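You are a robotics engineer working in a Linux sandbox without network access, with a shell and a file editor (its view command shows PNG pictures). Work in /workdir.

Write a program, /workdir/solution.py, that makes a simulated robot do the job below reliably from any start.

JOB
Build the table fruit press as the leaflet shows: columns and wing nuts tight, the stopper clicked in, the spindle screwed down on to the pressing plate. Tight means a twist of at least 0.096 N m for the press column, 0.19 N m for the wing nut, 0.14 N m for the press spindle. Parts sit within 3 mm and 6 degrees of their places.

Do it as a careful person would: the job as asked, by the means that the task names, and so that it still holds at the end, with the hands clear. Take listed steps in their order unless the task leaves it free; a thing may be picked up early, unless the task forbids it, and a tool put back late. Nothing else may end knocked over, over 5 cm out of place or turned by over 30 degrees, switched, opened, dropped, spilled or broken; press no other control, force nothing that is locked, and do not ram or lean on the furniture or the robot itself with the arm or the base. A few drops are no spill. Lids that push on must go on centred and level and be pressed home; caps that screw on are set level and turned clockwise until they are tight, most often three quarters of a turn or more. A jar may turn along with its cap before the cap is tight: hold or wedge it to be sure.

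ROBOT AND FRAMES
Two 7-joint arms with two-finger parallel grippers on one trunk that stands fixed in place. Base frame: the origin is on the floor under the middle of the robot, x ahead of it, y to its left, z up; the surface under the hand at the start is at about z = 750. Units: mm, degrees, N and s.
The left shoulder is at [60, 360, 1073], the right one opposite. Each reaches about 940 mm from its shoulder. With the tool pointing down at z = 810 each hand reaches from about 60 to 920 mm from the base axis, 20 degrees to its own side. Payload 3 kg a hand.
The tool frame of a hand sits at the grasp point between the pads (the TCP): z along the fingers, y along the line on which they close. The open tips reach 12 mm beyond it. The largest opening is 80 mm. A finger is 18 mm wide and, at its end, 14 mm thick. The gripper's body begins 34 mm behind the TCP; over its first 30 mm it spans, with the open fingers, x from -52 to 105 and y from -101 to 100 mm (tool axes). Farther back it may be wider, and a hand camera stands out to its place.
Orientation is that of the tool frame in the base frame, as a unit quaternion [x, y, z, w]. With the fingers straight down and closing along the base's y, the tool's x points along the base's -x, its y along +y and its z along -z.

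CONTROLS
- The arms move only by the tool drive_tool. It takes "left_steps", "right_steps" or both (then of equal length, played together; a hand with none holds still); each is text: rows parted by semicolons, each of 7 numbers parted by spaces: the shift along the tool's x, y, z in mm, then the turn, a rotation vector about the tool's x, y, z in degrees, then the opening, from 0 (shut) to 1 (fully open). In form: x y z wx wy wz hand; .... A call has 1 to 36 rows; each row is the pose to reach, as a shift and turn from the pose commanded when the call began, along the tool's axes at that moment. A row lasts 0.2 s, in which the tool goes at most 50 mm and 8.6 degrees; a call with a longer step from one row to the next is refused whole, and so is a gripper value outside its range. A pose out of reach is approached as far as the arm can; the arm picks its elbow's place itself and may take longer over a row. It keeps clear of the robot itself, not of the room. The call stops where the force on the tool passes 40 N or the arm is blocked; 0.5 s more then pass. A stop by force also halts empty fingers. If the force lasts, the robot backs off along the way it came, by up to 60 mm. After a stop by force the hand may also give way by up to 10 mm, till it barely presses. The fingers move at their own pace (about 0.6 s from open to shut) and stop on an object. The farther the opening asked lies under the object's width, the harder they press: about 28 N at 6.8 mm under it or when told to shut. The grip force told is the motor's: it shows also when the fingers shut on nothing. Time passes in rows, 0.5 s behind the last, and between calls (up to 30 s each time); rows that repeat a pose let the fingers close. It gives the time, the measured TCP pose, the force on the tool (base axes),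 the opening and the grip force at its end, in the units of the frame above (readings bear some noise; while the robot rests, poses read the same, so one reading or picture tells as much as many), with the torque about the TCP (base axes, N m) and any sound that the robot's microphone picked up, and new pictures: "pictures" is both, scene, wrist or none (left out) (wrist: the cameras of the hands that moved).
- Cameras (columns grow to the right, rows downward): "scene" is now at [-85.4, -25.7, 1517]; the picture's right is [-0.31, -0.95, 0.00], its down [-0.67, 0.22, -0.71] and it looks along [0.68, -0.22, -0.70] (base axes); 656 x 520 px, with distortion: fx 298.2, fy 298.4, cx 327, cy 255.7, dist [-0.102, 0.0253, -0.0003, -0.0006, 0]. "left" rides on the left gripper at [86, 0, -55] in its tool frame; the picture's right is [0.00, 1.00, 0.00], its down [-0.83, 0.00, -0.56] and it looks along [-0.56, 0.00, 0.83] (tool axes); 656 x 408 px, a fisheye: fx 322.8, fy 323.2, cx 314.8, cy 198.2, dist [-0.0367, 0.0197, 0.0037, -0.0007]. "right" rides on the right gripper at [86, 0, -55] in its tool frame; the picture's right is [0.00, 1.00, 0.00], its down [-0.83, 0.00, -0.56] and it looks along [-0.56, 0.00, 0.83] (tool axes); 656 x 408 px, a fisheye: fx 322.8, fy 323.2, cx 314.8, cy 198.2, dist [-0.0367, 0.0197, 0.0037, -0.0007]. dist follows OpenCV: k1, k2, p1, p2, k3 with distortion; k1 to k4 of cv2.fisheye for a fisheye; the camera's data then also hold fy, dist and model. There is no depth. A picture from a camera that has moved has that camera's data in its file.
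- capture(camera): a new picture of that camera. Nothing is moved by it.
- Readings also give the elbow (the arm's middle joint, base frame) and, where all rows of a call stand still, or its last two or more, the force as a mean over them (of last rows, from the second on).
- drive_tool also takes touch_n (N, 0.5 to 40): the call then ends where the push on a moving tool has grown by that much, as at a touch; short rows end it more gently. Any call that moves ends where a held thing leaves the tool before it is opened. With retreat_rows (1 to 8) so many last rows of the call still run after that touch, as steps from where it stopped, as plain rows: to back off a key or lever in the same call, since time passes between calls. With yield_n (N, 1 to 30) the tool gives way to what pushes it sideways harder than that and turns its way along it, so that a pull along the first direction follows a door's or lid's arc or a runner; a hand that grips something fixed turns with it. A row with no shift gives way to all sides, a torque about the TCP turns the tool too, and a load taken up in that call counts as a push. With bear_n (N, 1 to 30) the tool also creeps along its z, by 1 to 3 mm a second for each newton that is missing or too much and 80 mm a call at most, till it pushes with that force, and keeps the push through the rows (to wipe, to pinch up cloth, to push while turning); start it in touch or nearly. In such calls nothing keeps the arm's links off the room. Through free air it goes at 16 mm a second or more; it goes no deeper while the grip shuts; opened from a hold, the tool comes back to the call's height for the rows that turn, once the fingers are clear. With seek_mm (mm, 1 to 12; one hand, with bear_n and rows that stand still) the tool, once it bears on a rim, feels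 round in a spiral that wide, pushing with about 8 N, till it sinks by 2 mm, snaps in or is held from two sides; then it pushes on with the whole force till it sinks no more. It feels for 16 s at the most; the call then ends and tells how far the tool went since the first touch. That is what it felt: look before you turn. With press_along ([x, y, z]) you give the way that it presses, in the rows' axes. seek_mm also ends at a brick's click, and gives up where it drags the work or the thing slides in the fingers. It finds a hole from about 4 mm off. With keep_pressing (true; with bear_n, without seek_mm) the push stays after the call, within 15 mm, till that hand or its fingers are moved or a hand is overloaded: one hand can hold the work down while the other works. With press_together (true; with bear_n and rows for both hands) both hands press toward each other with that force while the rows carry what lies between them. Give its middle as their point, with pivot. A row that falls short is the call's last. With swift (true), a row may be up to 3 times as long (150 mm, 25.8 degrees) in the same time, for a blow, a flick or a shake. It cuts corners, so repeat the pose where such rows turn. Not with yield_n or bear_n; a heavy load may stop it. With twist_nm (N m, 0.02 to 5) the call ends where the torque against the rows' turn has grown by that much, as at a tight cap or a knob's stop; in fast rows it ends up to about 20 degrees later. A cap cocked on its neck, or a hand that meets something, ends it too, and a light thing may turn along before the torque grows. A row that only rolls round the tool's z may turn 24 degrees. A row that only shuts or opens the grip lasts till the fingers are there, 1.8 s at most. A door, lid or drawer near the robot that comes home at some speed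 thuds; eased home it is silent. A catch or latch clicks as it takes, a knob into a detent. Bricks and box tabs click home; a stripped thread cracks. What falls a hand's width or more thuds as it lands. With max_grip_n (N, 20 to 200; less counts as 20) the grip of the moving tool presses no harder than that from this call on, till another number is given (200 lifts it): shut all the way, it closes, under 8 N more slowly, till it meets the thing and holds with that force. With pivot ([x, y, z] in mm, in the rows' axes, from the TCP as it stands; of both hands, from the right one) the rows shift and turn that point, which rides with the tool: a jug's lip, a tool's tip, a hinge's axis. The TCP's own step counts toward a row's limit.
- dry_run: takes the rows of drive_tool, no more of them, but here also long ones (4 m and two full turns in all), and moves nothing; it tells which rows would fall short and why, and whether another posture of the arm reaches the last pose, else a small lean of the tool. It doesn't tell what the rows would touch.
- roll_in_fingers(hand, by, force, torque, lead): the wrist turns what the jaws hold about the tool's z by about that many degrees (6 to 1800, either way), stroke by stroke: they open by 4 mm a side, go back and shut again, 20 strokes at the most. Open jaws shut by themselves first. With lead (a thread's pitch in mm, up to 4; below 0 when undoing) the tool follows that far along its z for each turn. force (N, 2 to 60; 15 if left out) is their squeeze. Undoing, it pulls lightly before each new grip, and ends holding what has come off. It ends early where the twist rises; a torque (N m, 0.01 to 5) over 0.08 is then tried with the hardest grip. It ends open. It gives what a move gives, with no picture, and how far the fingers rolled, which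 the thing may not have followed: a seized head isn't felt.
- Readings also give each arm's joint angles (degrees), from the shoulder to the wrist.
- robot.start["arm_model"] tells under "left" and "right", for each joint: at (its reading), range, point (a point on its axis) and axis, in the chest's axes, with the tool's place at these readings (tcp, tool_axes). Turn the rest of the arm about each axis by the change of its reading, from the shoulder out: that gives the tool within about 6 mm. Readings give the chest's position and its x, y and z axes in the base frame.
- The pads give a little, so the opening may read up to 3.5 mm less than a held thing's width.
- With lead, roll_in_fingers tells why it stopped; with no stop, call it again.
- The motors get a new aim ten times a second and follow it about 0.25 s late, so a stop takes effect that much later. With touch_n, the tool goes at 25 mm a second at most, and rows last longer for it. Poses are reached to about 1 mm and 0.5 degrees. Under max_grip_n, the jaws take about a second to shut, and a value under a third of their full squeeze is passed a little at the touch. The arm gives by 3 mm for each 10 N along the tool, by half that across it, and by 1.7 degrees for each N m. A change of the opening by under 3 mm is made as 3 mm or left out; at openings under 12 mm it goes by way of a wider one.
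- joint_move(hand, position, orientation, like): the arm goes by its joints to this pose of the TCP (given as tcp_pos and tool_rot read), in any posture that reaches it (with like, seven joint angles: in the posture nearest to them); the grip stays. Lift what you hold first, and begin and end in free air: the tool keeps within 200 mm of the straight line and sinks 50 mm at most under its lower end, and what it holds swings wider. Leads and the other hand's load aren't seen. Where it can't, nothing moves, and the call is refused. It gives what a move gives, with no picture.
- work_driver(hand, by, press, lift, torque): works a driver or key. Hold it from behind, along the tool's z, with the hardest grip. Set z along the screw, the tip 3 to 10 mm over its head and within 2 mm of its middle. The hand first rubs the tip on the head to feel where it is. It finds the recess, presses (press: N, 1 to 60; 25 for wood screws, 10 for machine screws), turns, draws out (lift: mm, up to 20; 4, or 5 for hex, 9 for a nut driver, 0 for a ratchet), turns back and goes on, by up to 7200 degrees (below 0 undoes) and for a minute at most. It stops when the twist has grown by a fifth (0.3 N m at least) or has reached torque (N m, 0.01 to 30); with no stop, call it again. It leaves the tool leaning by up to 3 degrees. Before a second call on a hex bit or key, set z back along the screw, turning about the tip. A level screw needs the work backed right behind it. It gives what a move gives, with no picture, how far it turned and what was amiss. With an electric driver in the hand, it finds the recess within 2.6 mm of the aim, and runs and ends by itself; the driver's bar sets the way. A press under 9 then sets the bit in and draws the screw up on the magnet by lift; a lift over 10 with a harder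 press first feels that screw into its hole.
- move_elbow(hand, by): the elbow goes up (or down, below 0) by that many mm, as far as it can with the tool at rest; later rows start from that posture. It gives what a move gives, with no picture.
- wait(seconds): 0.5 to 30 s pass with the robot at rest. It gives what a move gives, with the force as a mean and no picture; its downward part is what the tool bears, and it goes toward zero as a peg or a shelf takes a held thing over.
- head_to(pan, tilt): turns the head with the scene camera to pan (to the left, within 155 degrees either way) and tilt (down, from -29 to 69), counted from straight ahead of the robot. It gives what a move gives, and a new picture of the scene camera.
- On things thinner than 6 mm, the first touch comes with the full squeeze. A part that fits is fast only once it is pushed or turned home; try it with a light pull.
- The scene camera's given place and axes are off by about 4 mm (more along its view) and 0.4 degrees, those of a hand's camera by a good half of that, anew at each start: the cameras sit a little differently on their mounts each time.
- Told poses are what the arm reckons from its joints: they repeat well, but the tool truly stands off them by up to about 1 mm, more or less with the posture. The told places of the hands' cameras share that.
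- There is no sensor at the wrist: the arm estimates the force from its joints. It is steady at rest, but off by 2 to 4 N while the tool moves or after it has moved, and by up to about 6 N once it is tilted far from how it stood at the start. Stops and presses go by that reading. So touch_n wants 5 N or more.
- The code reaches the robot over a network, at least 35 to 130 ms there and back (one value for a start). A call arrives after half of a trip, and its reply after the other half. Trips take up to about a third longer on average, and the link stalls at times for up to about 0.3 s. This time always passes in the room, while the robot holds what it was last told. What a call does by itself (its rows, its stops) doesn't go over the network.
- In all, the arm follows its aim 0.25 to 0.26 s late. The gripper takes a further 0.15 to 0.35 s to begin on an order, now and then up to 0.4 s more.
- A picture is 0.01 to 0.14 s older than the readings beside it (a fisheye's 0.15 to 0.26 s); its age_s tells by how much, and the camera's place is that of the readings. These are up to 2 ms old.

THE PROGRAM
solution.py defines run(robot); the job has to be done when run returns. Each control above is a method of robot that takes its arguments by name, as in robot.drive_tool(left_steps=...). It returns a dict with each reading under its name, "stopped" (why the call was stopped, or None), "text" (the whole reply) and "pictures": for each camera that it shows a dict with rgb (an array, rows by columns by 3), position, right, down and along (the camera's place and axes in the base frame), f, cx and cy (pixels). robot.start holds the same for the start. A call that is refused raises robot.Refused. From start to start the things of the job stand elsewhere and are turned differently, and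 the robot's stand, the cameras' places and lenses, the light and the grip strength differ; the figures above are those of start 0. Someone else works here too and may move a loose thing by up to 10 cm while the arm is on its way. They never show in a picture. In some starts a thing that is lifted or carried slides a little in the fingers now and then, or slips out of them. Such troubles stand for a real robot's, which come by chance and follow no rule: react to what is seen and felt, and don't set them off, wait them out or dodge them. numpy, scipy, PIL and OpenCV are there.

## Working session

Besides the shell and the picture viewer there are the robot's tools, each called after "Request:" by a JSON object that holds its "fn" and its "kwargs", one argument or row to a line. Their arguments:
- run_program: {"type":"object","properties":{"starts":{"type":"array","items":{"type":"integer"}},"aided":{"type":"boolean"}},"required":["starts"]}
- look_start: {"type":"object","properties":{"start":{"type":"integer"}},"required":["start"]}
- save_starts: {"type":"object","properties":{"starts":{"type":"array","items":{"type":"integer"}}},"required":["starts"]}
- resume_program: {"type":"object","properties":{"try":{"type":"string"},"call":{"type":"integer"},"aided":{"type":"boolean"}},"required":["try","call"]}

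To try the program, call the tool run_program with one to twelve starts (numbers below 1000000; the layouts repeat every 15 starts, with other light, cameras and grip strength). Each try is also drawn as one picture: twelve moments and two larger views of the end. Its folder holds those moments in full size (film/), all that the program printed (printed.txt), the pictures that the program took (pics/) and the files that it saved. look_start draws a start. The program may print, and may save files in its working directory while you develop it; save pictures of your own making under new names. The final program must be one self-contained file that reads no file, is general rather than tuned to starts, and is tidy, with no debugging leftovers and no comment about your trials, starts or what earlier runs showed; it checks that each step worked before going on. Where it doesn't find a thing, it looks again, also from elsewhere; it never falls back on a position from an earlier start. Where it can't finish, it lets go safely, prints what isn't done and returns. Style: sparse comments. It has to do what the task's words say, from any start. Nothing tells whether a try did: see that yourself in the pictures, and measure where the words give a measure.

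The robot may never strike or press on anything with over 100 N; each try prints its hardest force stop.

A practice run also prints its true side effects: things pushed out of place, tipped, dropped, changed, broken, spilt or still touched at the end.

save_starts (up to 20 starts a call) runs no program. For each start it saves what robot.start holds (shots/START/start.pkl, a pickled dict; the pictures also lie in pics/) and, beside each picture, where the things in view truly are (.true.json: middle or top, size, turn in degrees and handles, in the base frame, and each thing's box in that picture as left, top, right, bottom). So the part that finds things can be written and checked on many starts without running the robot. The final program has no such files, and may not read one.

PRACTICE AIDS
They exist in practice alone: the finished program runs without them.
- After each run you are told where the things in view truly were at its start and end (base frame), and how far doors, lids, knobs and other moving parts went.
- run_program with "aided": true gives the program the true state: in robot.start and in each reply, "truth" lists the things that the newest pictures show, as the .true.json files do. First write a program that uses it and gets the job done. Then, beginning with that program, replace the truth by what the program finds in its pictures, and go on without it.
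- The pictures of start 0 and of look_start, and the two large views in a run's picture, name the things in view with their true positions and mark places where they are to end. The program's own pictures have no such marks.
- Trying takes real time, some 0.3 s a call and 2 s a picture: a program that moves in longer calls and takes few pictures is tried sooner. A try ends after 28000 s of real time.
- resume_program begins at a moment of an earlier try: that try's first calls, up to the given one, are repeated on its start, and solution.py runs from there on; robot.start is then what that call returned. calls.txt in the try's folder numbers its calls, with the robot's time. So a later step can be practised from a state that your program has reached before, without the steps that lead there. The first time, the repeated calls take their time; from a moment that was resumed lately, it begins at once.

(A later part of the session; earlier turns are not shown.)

```bash
cd /workdir; cat src/30_vision.py; ls runs | tail -20; ls runs/019_200*
```

```text
# ---------------------------------------------------------------- pictures

BINS = 8
LENS_SPREAD = (4, 4, 4, 0.5, 0.5, 0.5)


def pierced(points, eye, planes):
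    """Which lines of sight from the points to the eye pass through one of the solids."""
    if not len(planes) or not len(points):
        return np.zeros(len(points), bool)
    flat = planes.reshape(-1, 4).astype(np.float32)
    near = (points.astype(np.float32) @ flat[:, :3].T + flat[:, 3] + 0.5).reshape(len(points), *planes.shape[:2])
    far = (flat[:, :3] @ eye.astype(np.float32) + flat[:, 3] + 0.5).reshape(planes.shape[:2])
    crossing = near / (near - far + 1e-9)
    enter = np.where(near > 0, np.where(far < 0, crossing, 2), 0).max(2)
    leave = np.where(far > 0, crossing, 1).min(2)
    return (enter < leave).any(1)


class View:
    """A picture from a hand's camera, with the edges in it."""

    def __init__(self, picture, correction=np.eye(4), gap=None):
        self.rgb = np.ascontiguousarray(picture['rgb'])
        self.focal = float(picture['f']), float(picture.get('fy', picture['f']))
        self.centre = float(picture['cx']), float(picture['cy'])
        self.dist = [float(k) for k in picture['dist']]
        self.fisheye = picture.get('model') == 'fisheye'
        axes = Rotation.from_matrix(np.array([picture[k] for k in ('right', 'down', 'along')]).T).as_matrix()
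        self.told = frame(picture['position'], axes)
        self.pose = self.told @ correction
        self.gap, self.hand = gap, []
        if gap is not None:
            tool = self.told @ inverse(LENS)
            self.hand = [Thing(PALM, tool)] + [Thing(FINGER, tool @ finger) for finger in fingers(gap - 1)]
        self.hidden = self.strange = self.gaps = self.chance = None

    @property
    def eye(self):
        return self.pose[:3, 3]

    def pixels(self, local):
        x, y, z = local[..., 0], local[..., 1], local[..., 2]
        k, r = self.dist, np.sqrt(x * x + y * y) + 1e-6
        if self.fisheye:
            angle = np.minimum(np.arctan2(r, z), 1.5)
            s = angle * angle
            bent = angle * (1 + s * (k[0] + s * (k[1] + s * (k[2] + s * k[3]))))
        else:
            slope = np.minimum(r / np.maximum(z, 1e-6), 2)
            s = slope * slope
            bent = slope * (1 + s * (k[0] + s * (k[1] + s * k[4])))
        return np.stack([side * (bent / r) * f + c for side, f, c in zip((x, y), self.focal, self.centre)], -1)

    def project(self, points):
        return self.pixels((points - self.eye) @ self.pose[:3, :3])

    def inside(self, uv, border=5):
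        u, v, (rows, columns) = uv[..., 0], uv[..., 1], self.rgb.shape[:2]
        return ((u > border) & (u < columns - 1 - border) & (v > border) & (v < rows - 1 - border)
                & ((u - self.centre[0]) ** 2 + (v - self.centre[1]) ** 2 < (345 - border) ** 2))

    def cell(self, uv):
        return (np.clip(uv[..., 1] + 0.5, 0, self.rgb.shape[0] - 1).astype(int),
                np.clip(uv[..., 0] + 0.5, 0, self.rgb.shape[1] - 1).astype(int))

    def shows(self, point):
        uv = self.project(point)
        return self.inside(uv, 12) and not self.hidden[self.cell(uv)]

    def blockers(self, things, at, radius):
        """The planes of the solids that may stand between the camera and a ball."""
        found = [np.zeros((0, 18, 4))]
        for thing in things + self.hand:
            planes = thing.shape.planes @ inverse(thing.pose)
            ends = planes @ np.array([[*at, 1], [*self.eye, 1]]).T
            steps = np.linspace(0, 1, 25)
            distance = (ends[..., :1] * (1 - steps) + ends[..., 1:] * steps).max(1)
            found.append(planes[(distance < radius * (1 - steps) + norm(at - self.eye) / 48).any(1)])
        return np.concatenate(found)

    def outline(self, shape, pose, blockers=None, most=None):
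        """The visible edge points of a shape: places, directions and lengths."""
        edges = shape.edges
        eye = carry(inverse(pose), self.eye)
        sight = eye - edges[:, :3]
        one, two = (sight * edges[:, 6:9]).sum(1) > 0, (sight * edges[:, 9:12]).sum(1) > 0
        edges = edges[(one != two) | (one & (edges[:, 12] > 0))]
        stride = -(-len(edges) // most) if most and len(edges) else 1
        edges = edges[::stride]
        points = carry(pose, edges[:, :3])
        keep = self.inside(self.project(points))
        if blockers is not None:
            keep[keep] = ~pierced(points[keep], self.eye, np.r_[shape.planes @ inverse(pose), blockers])
        return points[keep], edges[keep, 3:6] @ pose[:3, :3].T, edges[keep, 13] * stride

    def across(self, points, directions):
        """Pixels of edge points, the unit normals there, and pixels to the millimetre along the edge."""
        uv = self.project(points)
        along = (self.project(points + 0.1 * directions) - uv) * 10
        scale = norm(along, axis=-1) + 1e-9
        return uv, along[..., ::-1] * [-1, 1] / scale[..., None], scale

    def trace(self, uv, normals, reach):
        """How far along each normal the picture has its edge, and how clear that edge is."""
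        steps = np.arange(-reach - 2, reach + 2.1, 0.5)
        profile = 0
        for side in (-1, 0, 1):
            grid = uv[:, None] + normals[:, None] * steps[:, None] + side * (normals[:, ::-1] * [-1, 1])[:, None]
            profile = profile + cv2.remap(self.rgb, grid.astype(np.float32), None, cv2.INTER_LINEAR) / 3
        slope = norm(gaussian_filter1d(profile, 1.4, axis=1, order=1), axis=2)
        contrast = slope / (profile.mean((1, 2))[:, None] + 40)
        peak = (slope[:, 1:-1] >= slope[:, :-2]) & (slope[:, 1:-1] > slope[:, 2:]) & (abs(steps[1:-1]) <= reach)
        worth = peak * np.sqrt(contrast[:, 1:-1]) * np.exp(-(steps[1:-1] / reach) ** 2)
        rows, best = np.arange(len(uv)), worth.argmax(1) + 1
        a, b, c = slope[rows, best - 1], slope[rows, best], slope[rows, best + 1]
        offset = steps[best] + 0.5 * np.clip((a - c) / (2 * (a - 2 * b + c) - 1e-9), -1, 1)
        return offset, np.clip(contrast[rows, best] / 0.03 - 0.35, 0, 1) * (worth.max(1) > 0)

    def gradients(self):
        soft = cv2.GaussianBlur(self.rgb.astype(np.float32), (0, 0), 0.8)
        level = cv2.blur(soft.mean(2), (5, 5))[..., None] + 40
        return [cv2.Sobel(soft, cv2.CV_32F, *order, scale=0.125) / level for order in ((1, 0), (0, 1))]

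    def steepness(self):
        """For each direction, how clear an edge of it each pixel is, from 0 to 1."""
        gx, gy = self.gradients()
        levels = np.array([norm(gx * x + gy * y, axis=2) for x, y, _ in (heading(180 * k / BINS).tolist() for k in range(BINS))])
        levels = np.clip((levels - 0.6 * np.roll(levels, BINS // 2, 0)) / 0.032 - 0.2, 0, 1)
        return np.array([cv2.GaussianBlur(cv2.dilate(level, np.ones((2, 2), np.uint8)), (0, 0), 0.6) for level in levels])

    def edges(self):
        """Edge pixels, with a bit for each direction."""
        gx, gy = self.gradients()
        xx, yy, xy = dot(gx, gx), dot(gy, gy), dot(gx, gy)
        angle = 0.5 * np.arctan2(2 * xy, xx - yy)
        size = np.sqrt((xx + yy + np.hypot(xx - yy, 2 * xy)) / 2)
        low = max(0.022, 3.2 * np.percentile(size, 35))
        thin = cv2.Canny((1000 * size * np.cos(angle)).astype(np.int16), (1000 * size * np.sin(angle)).astype(np.int16),
                         1000 * low, 1700 * low, L2gradient=True) > 0
        bits = np.zeros(thin.shape, np.uint8)
        bits[thin] = sum((abs(wrap(np.degrees(angle[thin]) - 180 * k / BINS, 180)) < 19) << k for k in range(BINS))
        return bits

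    @staticmethod
    def bin(normals):
        return np.round(np.arctan2(normals[..., 1], normals[..., 0]) * BINS / np.pi).astype(int) % BINS

    def cover(self, things, grow):
        """The pixels that the things take up."""
        mask = np.zeros(self.rgb.shape[:2], np.uint8)
        for thing in things:
            for piece in thing.shape.pieces:
                points = carry(thing.pose, piece)
                uv = self.project(points[(points - self.eye) @ self.pose[:3, 2] > -5])
                if len(uv):
                    cv2.fillConvexPoly(mask, cv2.convexHull(np.round(uv).astype(np.int32)), 1)
        return cv2.dilate(mask, np.ones((2 * grow + 1,) * 2, np.uint8)) > 0

    def explain(self, things):
        """Keeps the edges that the known things do not account for."""
        known = np.zeros((BINS, *self.rgb.shape[:2]), np.uint8)
        for thing in things:
            points, directions, _ = self.outline(thing.shape, thing.pose)
            bins = self.bin(self.across(points, directions)[1])
            for step in np.linspace(-1.5, 1.5, 5):
                known[(bins, *self.cell(self.project(points + step * directions)))] = 1
        known = known | np.roll(known, 1, 0) | np.roll(known, -1, 0)
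        self.hidden = self.cover(self.hand, 6) | self.cover([thing for thing in things if thing.shape in (LABEL, LEAFLET)], 3)
        strange = [(self.edges & 1 << k > 0) & ~self.hidden & (cv2.dilate(mask, np.ones((5, 5), np.uint8)) == 0)
                   for k, mask in enumerate(known)]
        self.gaps = np.array([cv2.convertScaleAbs(cv2.distanceTransform((~edges).view(np.uint8), cv2.DIST_L2, 3), alpha=8)
                              for edges in strange])
        self.strange, self.chance = np.any(strange, 0), {}

    def support(self, uv, normals, blur):
        """How much nearer pixels are to an unexplained edge of their direction than chance has it."""
        blur = 1.4 ** max(0, round(np.log(blur) / np.log(1.4)))
        near = np.round(100 * np.exp(-0.5 * (np.arange(256) / 8 / blur) ** 2)).astype(np.int8)
        if blur not in self.chance:
            mean = np.mean([cv2.LUT(gaps, near) for gaps in self.gaps], 0, np.float32)
            self.chance[blur] = cv2.GaussianBlur(mean, (0, 0), 3 + blur).astype(np.int8)
        cells = self.cell(uv)
        return (near[self.gaps[(self.bin(normals), *cells)]] - self.chance[blur][cells]) / 100

    def still_shows(self, thing, others):
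        """Whether most of a thing's visible edges have an edge in the picture close by, best an unexplained one."""
        self.explain(others)
        blockers = self.blockers(others, thing.middle, thing.shape.radius)
        points, directions, lengths = self.outline(thing.shape, thing.pose, blockers, 300)
        uv, normals, scale = self.across(points, directions)
        gaps = self.gaps[(self.bin(normals), *self.cell(uv))] / 8 * norm(points - self.eye, axis=1) / self.focal[0]
        clear = np.minimum(4 * self.trace(uv, normals, 3)[1], 1) if len(uv) else 0
        return ((gaps < 2) + clear - 1.05) @ (lengths * scale * ~self.hidden[self.cell(uv)]) > -10


def fit(shape, pose, views, things, spread, pivot=None, reaches=(6, 4, 3, 2, 2), lens_spread=None, most=300):
    """Moves a shape till its edges lie on those in the pictures.

    `spread` is how far it may be off, in mm and degrees about the axes of `pivot`. With `lens_spread`
    the views' common mounting error is found along with it.
    """
    pivot = frame(carry(pose, shape.middle)) if pivot is None else pivot
    prior = 1 / np.maximum(np.r_[spread, np.zeros(6) if lens_spread is None else lens_spread], 1e-4) ** 2
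    blockers = [view.blockers(things, carry(pose, shape.middle), shape.radius + 5) for view in views]
    change = np.zeros(12)
    if lens_spread is not None:
        lens = inverse(views[0].told) @ views[0].pose
        change[6:] = [*lens[:3, 3], *rotvec(lens[:3, :3])]
    found = pose
    for reach in reaches:
        slopes, offsets, weights = [np.zeros((0, 12))], [[]], [[]]
        outlines = [(view, 1, view.outline(shape, found, planes, most)) for view, planes in zip(views, blockers)]
        if lens_spread is not None:
            outlines += [(view, 0, view.outline(PAD, view.told @ inverse(LENS) @ finger))
                         for view in views for finger in fingers(view.gap)]
        for view, free, (points, directions, lengths) in outlines:
            if not len(points):
                continue
            uv, normals, scale = view.across(points, directions)
            offset, clear = view.trace(uv, normals, reach)
            pull = np.stack([((view.project(points + 0.1 * axis) - uv) * normals).sum(1) * 10 for axis in np.eye(3)], 1)
            parts = []
            for sign, about in ((free, pivot @ frame(change[:3])), (-1, view.pose)):
                parts += [sign * pull @ about[:3, :3],
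                          sign * np.radians(np.cross(points - about[:3, 3], pull)) @ about[:3, :3]]
            slopes.append(np.hstack(parts))
            offsets.append(offset)
            weights.append(clear * np.minimum(lengths * scale / 5, 1) * (1 if free else 10))
        slopes, offsets, weights = map(np.concatenate, (slopes, offsets, weights))
        step = np.zeros(12)
        for _ in range(5):
            trust = weights / (1 + ((offsets - slopes @ step) / (0.3 * reach)) ** 2) ** 2
            step = np.linalg.solve(slopes.T * trust @ slopes + np.diag(prior), slopes.T * trust @ offsets - prior * change)
        change += step
        found = pivot @ nudge(change[:6]) @ inverse(pivot) @ pose
        if lens_spread is not None:
            for view in views:
                view.pose = view.told @ nudge(change[6:])
    return found


def agreement(shape, pose, views, things):
    """The share of a shape's visible edges that the pictures confirm."""
    good = shown = 0
    for view in views:
        blockers = view.blockers(things, carry(pose, shape.middle), shape.radius)
        points, directions, lengths = view.outline(shape, pose, blockers, 300)
        if len(points):
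            uv, normals, scale = view.across(points, directions)
            good += view.support(uv, normals, 1) @ (lengths * scale)
            shown += lengths @ scale
    return good / (shown + 40)


def displaced(points, changes, about):
    """Points after each of many small changes: shifts, or shifts and turns about a point."""
    points, changes = np.float32(points.T)[:, None], np.float32(changes.T)[..., None]
    swing = np.cross(np.radians(changes[3:]), points - np.float32(about)[:, None, None], axis=0) if len(changes) > 3 else 0
    return np.moveaxis(points + changes[:3] + swing, 0, -1)


def sweep(shape, pose, changes, views, blur, most=None):
    """How well the pictures bear out a shape after each of the small changes."""
    good, shown = np.zeros(len(changes)), 40
    for view in views:
        points, directions, lengths = view.outline(shape, pose, np.zeros((0, 18, 4)), most or int(50 + shape.radius))
        if len(points):
            _, normals, scale = view.across(points, directions)
            into = inverse(view.pose)
            local = (changes.reshape(-1, 3) @ view.pose[:3, :3]).reshape(changes.shape)
            uv = view.pixels(displaced(carry(into, points), local, carry(into @ pose, shape.middle)))
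            support = view.support(uv, normals, blur * view.focal[0] / norm(points - view.eye, axis=1).mean())
            good += (support * view.inside(uv)) @ (lengths * scale)
            shown += lengths @ scale
    return good / shown


def grid(xs, ys):
    return np.stack(np.meshgrid(xs, ys, [0.0], indexing='ij'), -1).reshape(-1, 3)


def slide(shape, poses, shifts, views, blur):
    """The best of the poses, at the best of the shifts."""
    scores = np.array([sweep(shape, pose, shifts, views, blur, 250) for pose in poses])
    pose, shift = np.unravel_index(scores.argmax(), scores.shape)
    return moved(poses[pose], shifts[shift])


def slid(shape, pose, pads, view, price):
    """Where a held part is now. It counts as slid down, or as swung, only if that explains the view better by a price."""
    steepness, side = view.steepness(), unit(np.cross(pads[:3, 1], Z))
    down, steps = np.cross(pads[:3, 1], side), grid(np.arange(-1.5, 1.6, 0.5), np.arange(-1.5, 13.1, 0.5))
    sinks = steps[:, 1] * (steps[:, 1] > 2)
    blockers, found = view.blockers([], carry(pose, shape.middle), shape.radius + 15), []
    for angle in np.arange(-30, 31, 1.5):
        swung = spun(pads, Y, angle) @ inverse(pads) @ pose
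        points, directions, lengths = view.outline(shape, swung, blockers, 400)
        uv, normals, scale = view.across(points, directions)
        telling = np.hypot(*[dot(view.project(points + way) - uv, normals) for way in (side, down)])
        weights = lengths * scale * np.minimum(telling / 1.2, 1) ** 2
        uv = view.project(points + (steps @ np.array([side, down, Z]))[:, None])
        scores = ((steepness[(view.bin(normals), *view.cell(uv))] - 0.3) * view.inside(uv)) @ weights / (weights.sum() + 30)
        scores -= price * (2 if abs(angle) > 2 else sinks > 0)
        found.append((scores.max(), moved(swung if abs(angle) > 2 else pose, sinks[scores.argmax()] * down)))
    return best_of(found)[1]


def red_disc(view, height):
    """Where a picture shows a red disc like the press's tray near that height, and how clearly."""
    xs, ys = np.arange(350, 1050, 5), np.arange(-650, 650, 5)
    points = grid(xs, ys) + height * Z
    uv = view.project(points)
    red, green, blue = view.rgb[view.cell(uv)].T
    shown = view.inside(uv) & ((points - view.eye) @ view.pose[:3, 2] > 0)
    mask = ((red > 1.7 * green + 5) & (red > 1.5 * blue) & shown).reshape(len(xs), len(ys)).astype(np.float32)
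    radius = 5 * norm(np.mgrid[-26:27, -26:27], axis=0)
    disc, ring = radius < 85, (radius > 100) & (radius < 130)
    score = cv2.filter2D(mask, -1, disc / disc.sum() - 0.5 * ring / ring.sum())
    return points[score.argmax()], score.max()


def find_fingers(views):
    """Sets the views right, roughly, by where they show the black pads end."""
    side, tip = np.linspace(-5, 8, 6), np.linspace(3, 8, 4)
    dark = np.r_[np.outer(side, Z) + [8.7, 8.5, 0], np.outer(tip, Y) + [8.7, 0, 7.6], np.outer(tip, Y) + [-7.4, 0, -6.3]]
    light = dark + np.repeat([[0, 1.6, 0], [0, 0, 2.4], [-2.6, 0, 0]], [6, 4, 4], 0)
    shifts, score = np.mgrid[-9:9.1:0.75, -9:9.1:0.75, -9:9.1:0.75].reshape(3, -1).T, 0
    for view in views:
        grey = np.log(view.rgb.mean(2) + 10)
        for points, sign in ((light, 1), (dark, -1)):
            points = points + view.gap / 2 * Y
            local = carry(inverse(LENS), np.r_[points, points * [1, -1, 1]])
            score = score + sign * grey[view.cell(view.pixels(local - shifts[:, None]))].sum(1)
    for view in views:
        view.pose = view.told @ frame(shifts[np.argmax(score)])
018_start61
018_start65
018_start67
018_start70
018_start71
018_start72
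018_start73
018_start80
019_start195
019_start196
019_start198
019_start200
019_start202
019_start204
019_start205
019_start206
019_start207
019_start208
019_start209
019_start215
```

```bash
cd /workdir; ls runs/019_start200 runs/019_start200/film; grep -n "LEG\|PRINT" runs/019_start200/log.txt | head -20; grep -n "PRINT" runs/019_start*/log.txt | cut -c1-140 | head -70
```

```text
runs/019_start200:
calls.txt
events.pkl
film
film.png
log.txt
pics
printed.txt
solution.py

runs/019_start200/film:
00_0s.png
01_40s.png
02_112s.png
03_162s.png
04_235s.png
05_364s.png
06_506s.png
07_773s.png
08_977s.png
09_1160s.png
10_1458s.png
11_1702s.png
84:  61   84.2 LEG right c6.5  [ 736.7 -519.1  777.6] L26 Y-38 -> seat[ 653.9 -157.5  818. ] L60 Y150 grip[ 0.   6.6 37.8] w17.5 short4
119:  80  106.9 LEG right c0.2  [ 714.5 -350.9  858.3] L0 Y45 -> seat[731.1 -55.7 898.7] L0 Y75 grip[ 0.  0. 97.] w15.7 short0
169: 114  171.0 LEG right c0.3  [ 779.5 -350.9  858.3] L0 Y45 -> seat[ 731.  -265.7  898.7] L0 Y60 grip[ 0.  0. 97.] w15.7 short0
224: 152  238.1 LEG left c0.9  [707.7 211.9 846.2] L15 Y-90 -> seat[ 680.5 -159.5  866.6] L15 Y-90 grip[ 0.   0.8 80.9] w8.4 short0
260: 171  258.1 LEG left c1.0  [651.7 211.9 846.2] L15 Y-90 -> seat[ 689.1 -189.7  866.6] L15 Y-54 grip[ 0.   0.8 80.9] w8.4 short0
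296: 190  278.6 LEG left c1.2  [707.6 165.9 849.2] L15 Y-90 -> seat[ 714.5 -113.4  869.6] L15 Y18 grip[ 0.   0.8 83.9] w8.4 short3
329: 208  301.8 LEG right c1.1  [651.6 165.1 846.3] L0 Y90 -> seat[ 690.5 -130.8  866.7] L0 Y54 grip[ 0.  0. 81.] w8.4 short0
373: 234  332.3 LEG right c1.1  [707.6 118.3 846.2] L15 Y90 -> seat[ 781.5 -161.5  866.6] L15 Y90 grip[ 0.  -0.8 80.9] w8.4 short0
404: 250  351.1 LEG right c0.4  [651.6 119.1 846.3] L0 Y90 -> seat[ 771.6 -131.1  866.7] L0 Y126 grip[ 0.  0. 81.] w8.4 short0
440: 269  371.7 LEG right c1.6  [707.6  73.5 846.3] L7 Y90 -> seat[ 746.5 -208.4  866.7] L8 Y18 grip[ 0.   0.4 81. ] w8.4 short0
472: 286  390.3 LEG right c1.1  [651.6  73.5 846.3] L7 Y90 -> seat[ 746.8 -113.1  866.7] L8 Y-18 grip[ 0.   0.4 81. ] w8.4 short0
511: 308  415.8 LEG left c2.3  [707.6  28.6 845.9] L30 Y-90 -> seat[ 714.3 -208.   866.3] L30 Y-18 grip[ 0.   1.5 80.6] w8.4 short0
549: 329  441.8 LEG right c1.8  [651.6  27.9 849.2] L15 Y90 -> seat[ 771.6 -189.4  869.6] L15 Y54 grip[ 0.   0.8 83.9] w8.4 short3
598: 358  475.3 LEG left c0.4  [783.5 176.9 778.1] L7 Y-128 -> seat[ 660.5 -161.1  870.7] L7 Y-180 grip[-70.4   0.   16. ] w13.6 short0
640: 382  506.2 LEG right c1.6  [ 910.  -512.3  848.4] L23 Y162 -> seat[ 730.8 -159.5  872.5] L22 Y60 grip[ 1.1  0.  86.8] w27.8 short0
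678: 402  527.5 LEG right c12.0 R [ 879.1 -262.1  787. ] L24 Y92 -> spot[ 681.2 -545.9  777.1] L22 Y-0 grip[   0.  -101.1   15.8] w30.0 short0
712: 423  552.6 LEG right c0.2  [ 779.7 -547.1  777.3] L0 Y-0 -> seat[ 730.8 -160.9  910.7] L0 Y90 grip[ 0.  0. 16.] w30.0 short0
753: 446  583.6 LEG right c0.2  [ 602.7 -482.9  775. ] L0 Y-25 -> seat[ 730.6 -266.4  933.1] L0 Y-0 grip[ 0.   0.  13.7] w16.1 short0
843: 517  733.1 LEG right c10.5 R [ 569.2 -379.7  764.3] L10 Y-7 -> spot[ 643.4 -550.3  780.9] L59 Y-78 grip[ 2.   6.7 14.7] w38.4 short4
856: 526  775.1 PRINT nut: the fingers did not shut on it
runs/019_start195/log.txt:100:  72  107.3 PRINT stopper: it left the fingers
runs/019_start195/log.txt:131:  92  156.6 PRINT stopper: the spindle can not be moved
runs/019_start195/log.txt:155: 106  177.2 PRINT stopper: the spindle can not be moved
runs/019_start195/log.txt:179: 120  197.2 PRINT stopper: the spindle can not be moved
runs/019_start195/log.txt:203: 134  218.4 PRINT stopper: the spindle can not be moved
runs/019_start195/log.txt:227: 148  238.8 PRINT stopper: the spindle can not be moved
runs/019_start195/log.txt:251: 162  259.4 PRINT stopper: the spindle can not be moved
runs/019_start195/log.txt:275: 176  280.5 PRINT stopper: the spindle can not be moved
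runs/019_start195/log.txt:299: 190  301.7 PRINT stopper: the spindle can not be moved
runs/019_start195/log.txt:323: 204  322.3 PRINT stopper: the spindle can not be moved
runs/019_start195/log.txt:347: 218  343.7 PRINT stopper: the spindle can not be moved
runs/019_start195/log.txt:371: 232  365.6 PRINT stopper: the spindle can not be moved
runs/019_start195/log.txt:374: 234  368.9 PRINT Stopped: the stopper could not be mounted
runs/019_start195/log.txt:377: 236  371.1 PRINT Not done: stopper, column, column, slat, slat, slat, slat, slat, slat, slat, slat, slat, sla
runs/019_start196/log.txt:1126: 721 1156.0 PRINT The press is built.
runs/019_start198/log.txt:1145: 725 1145.4 PRINT The press is built.
runs/019_start200/log.txt:856: 526  775.1 PRINT nut: the fingers did not shut on it
runs/019_start200/log.txt:1008: 658 1155.8 PRINT nut: it is no longer where it was
runs/019_start200/log.txt:1131: 766 1396.6 PRINT nut: it is not to be found
runs/019_start200/log.txt:1228: 853 1701.6 PRINT time cap
runs/019_start202/log.txt:1174: 747 1117.5 PRINT The press is built.
runs/019_start204/log.txt:1046: 662  958.1 PRINT The press is built.
runs/019_start205/log.txt:1117: 720 1127.0 PRINT The press is built.
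runs/019_start206/log.txt:1143: 729 1110.3 PRINT The press is built.
runs/019_start207/log.txt:1073: 686 1073.2 PRINT The press is built.
runs/019_start208/log.txt:1051: 665  967.7 PRINT The press is built.
runs/019_start209/log.txt:262: 170  280.2 PRINT column: it left the fingers
runs/019_start209/log.txt:854: 508  746.0 PRINT nut: the fingers met something
runs/019_start209/log.txt:1251: 788 1254.8 PRINT The press is built.
runs/019_start215/log.txt:404: 274  381.4 PRINT slat: it left the fingers
runs/019_start215/log.txt:427: 290  399.8 PRINT slat: no hand gets at it
runs/019_start215/log.txt:441: 298  420.7 PRINT slat: no hand gets at it
runs/019_start215/log.txt:1121: 724 1094.6 PRINT spindle: no hand gets at it
runs/019_start215/log.txt:1151: 744 1142.4 PRINT spindle: it left the fingers
runs/019_start215/log.txt:1319: 857 1324.5 PRINT The press is built.
```

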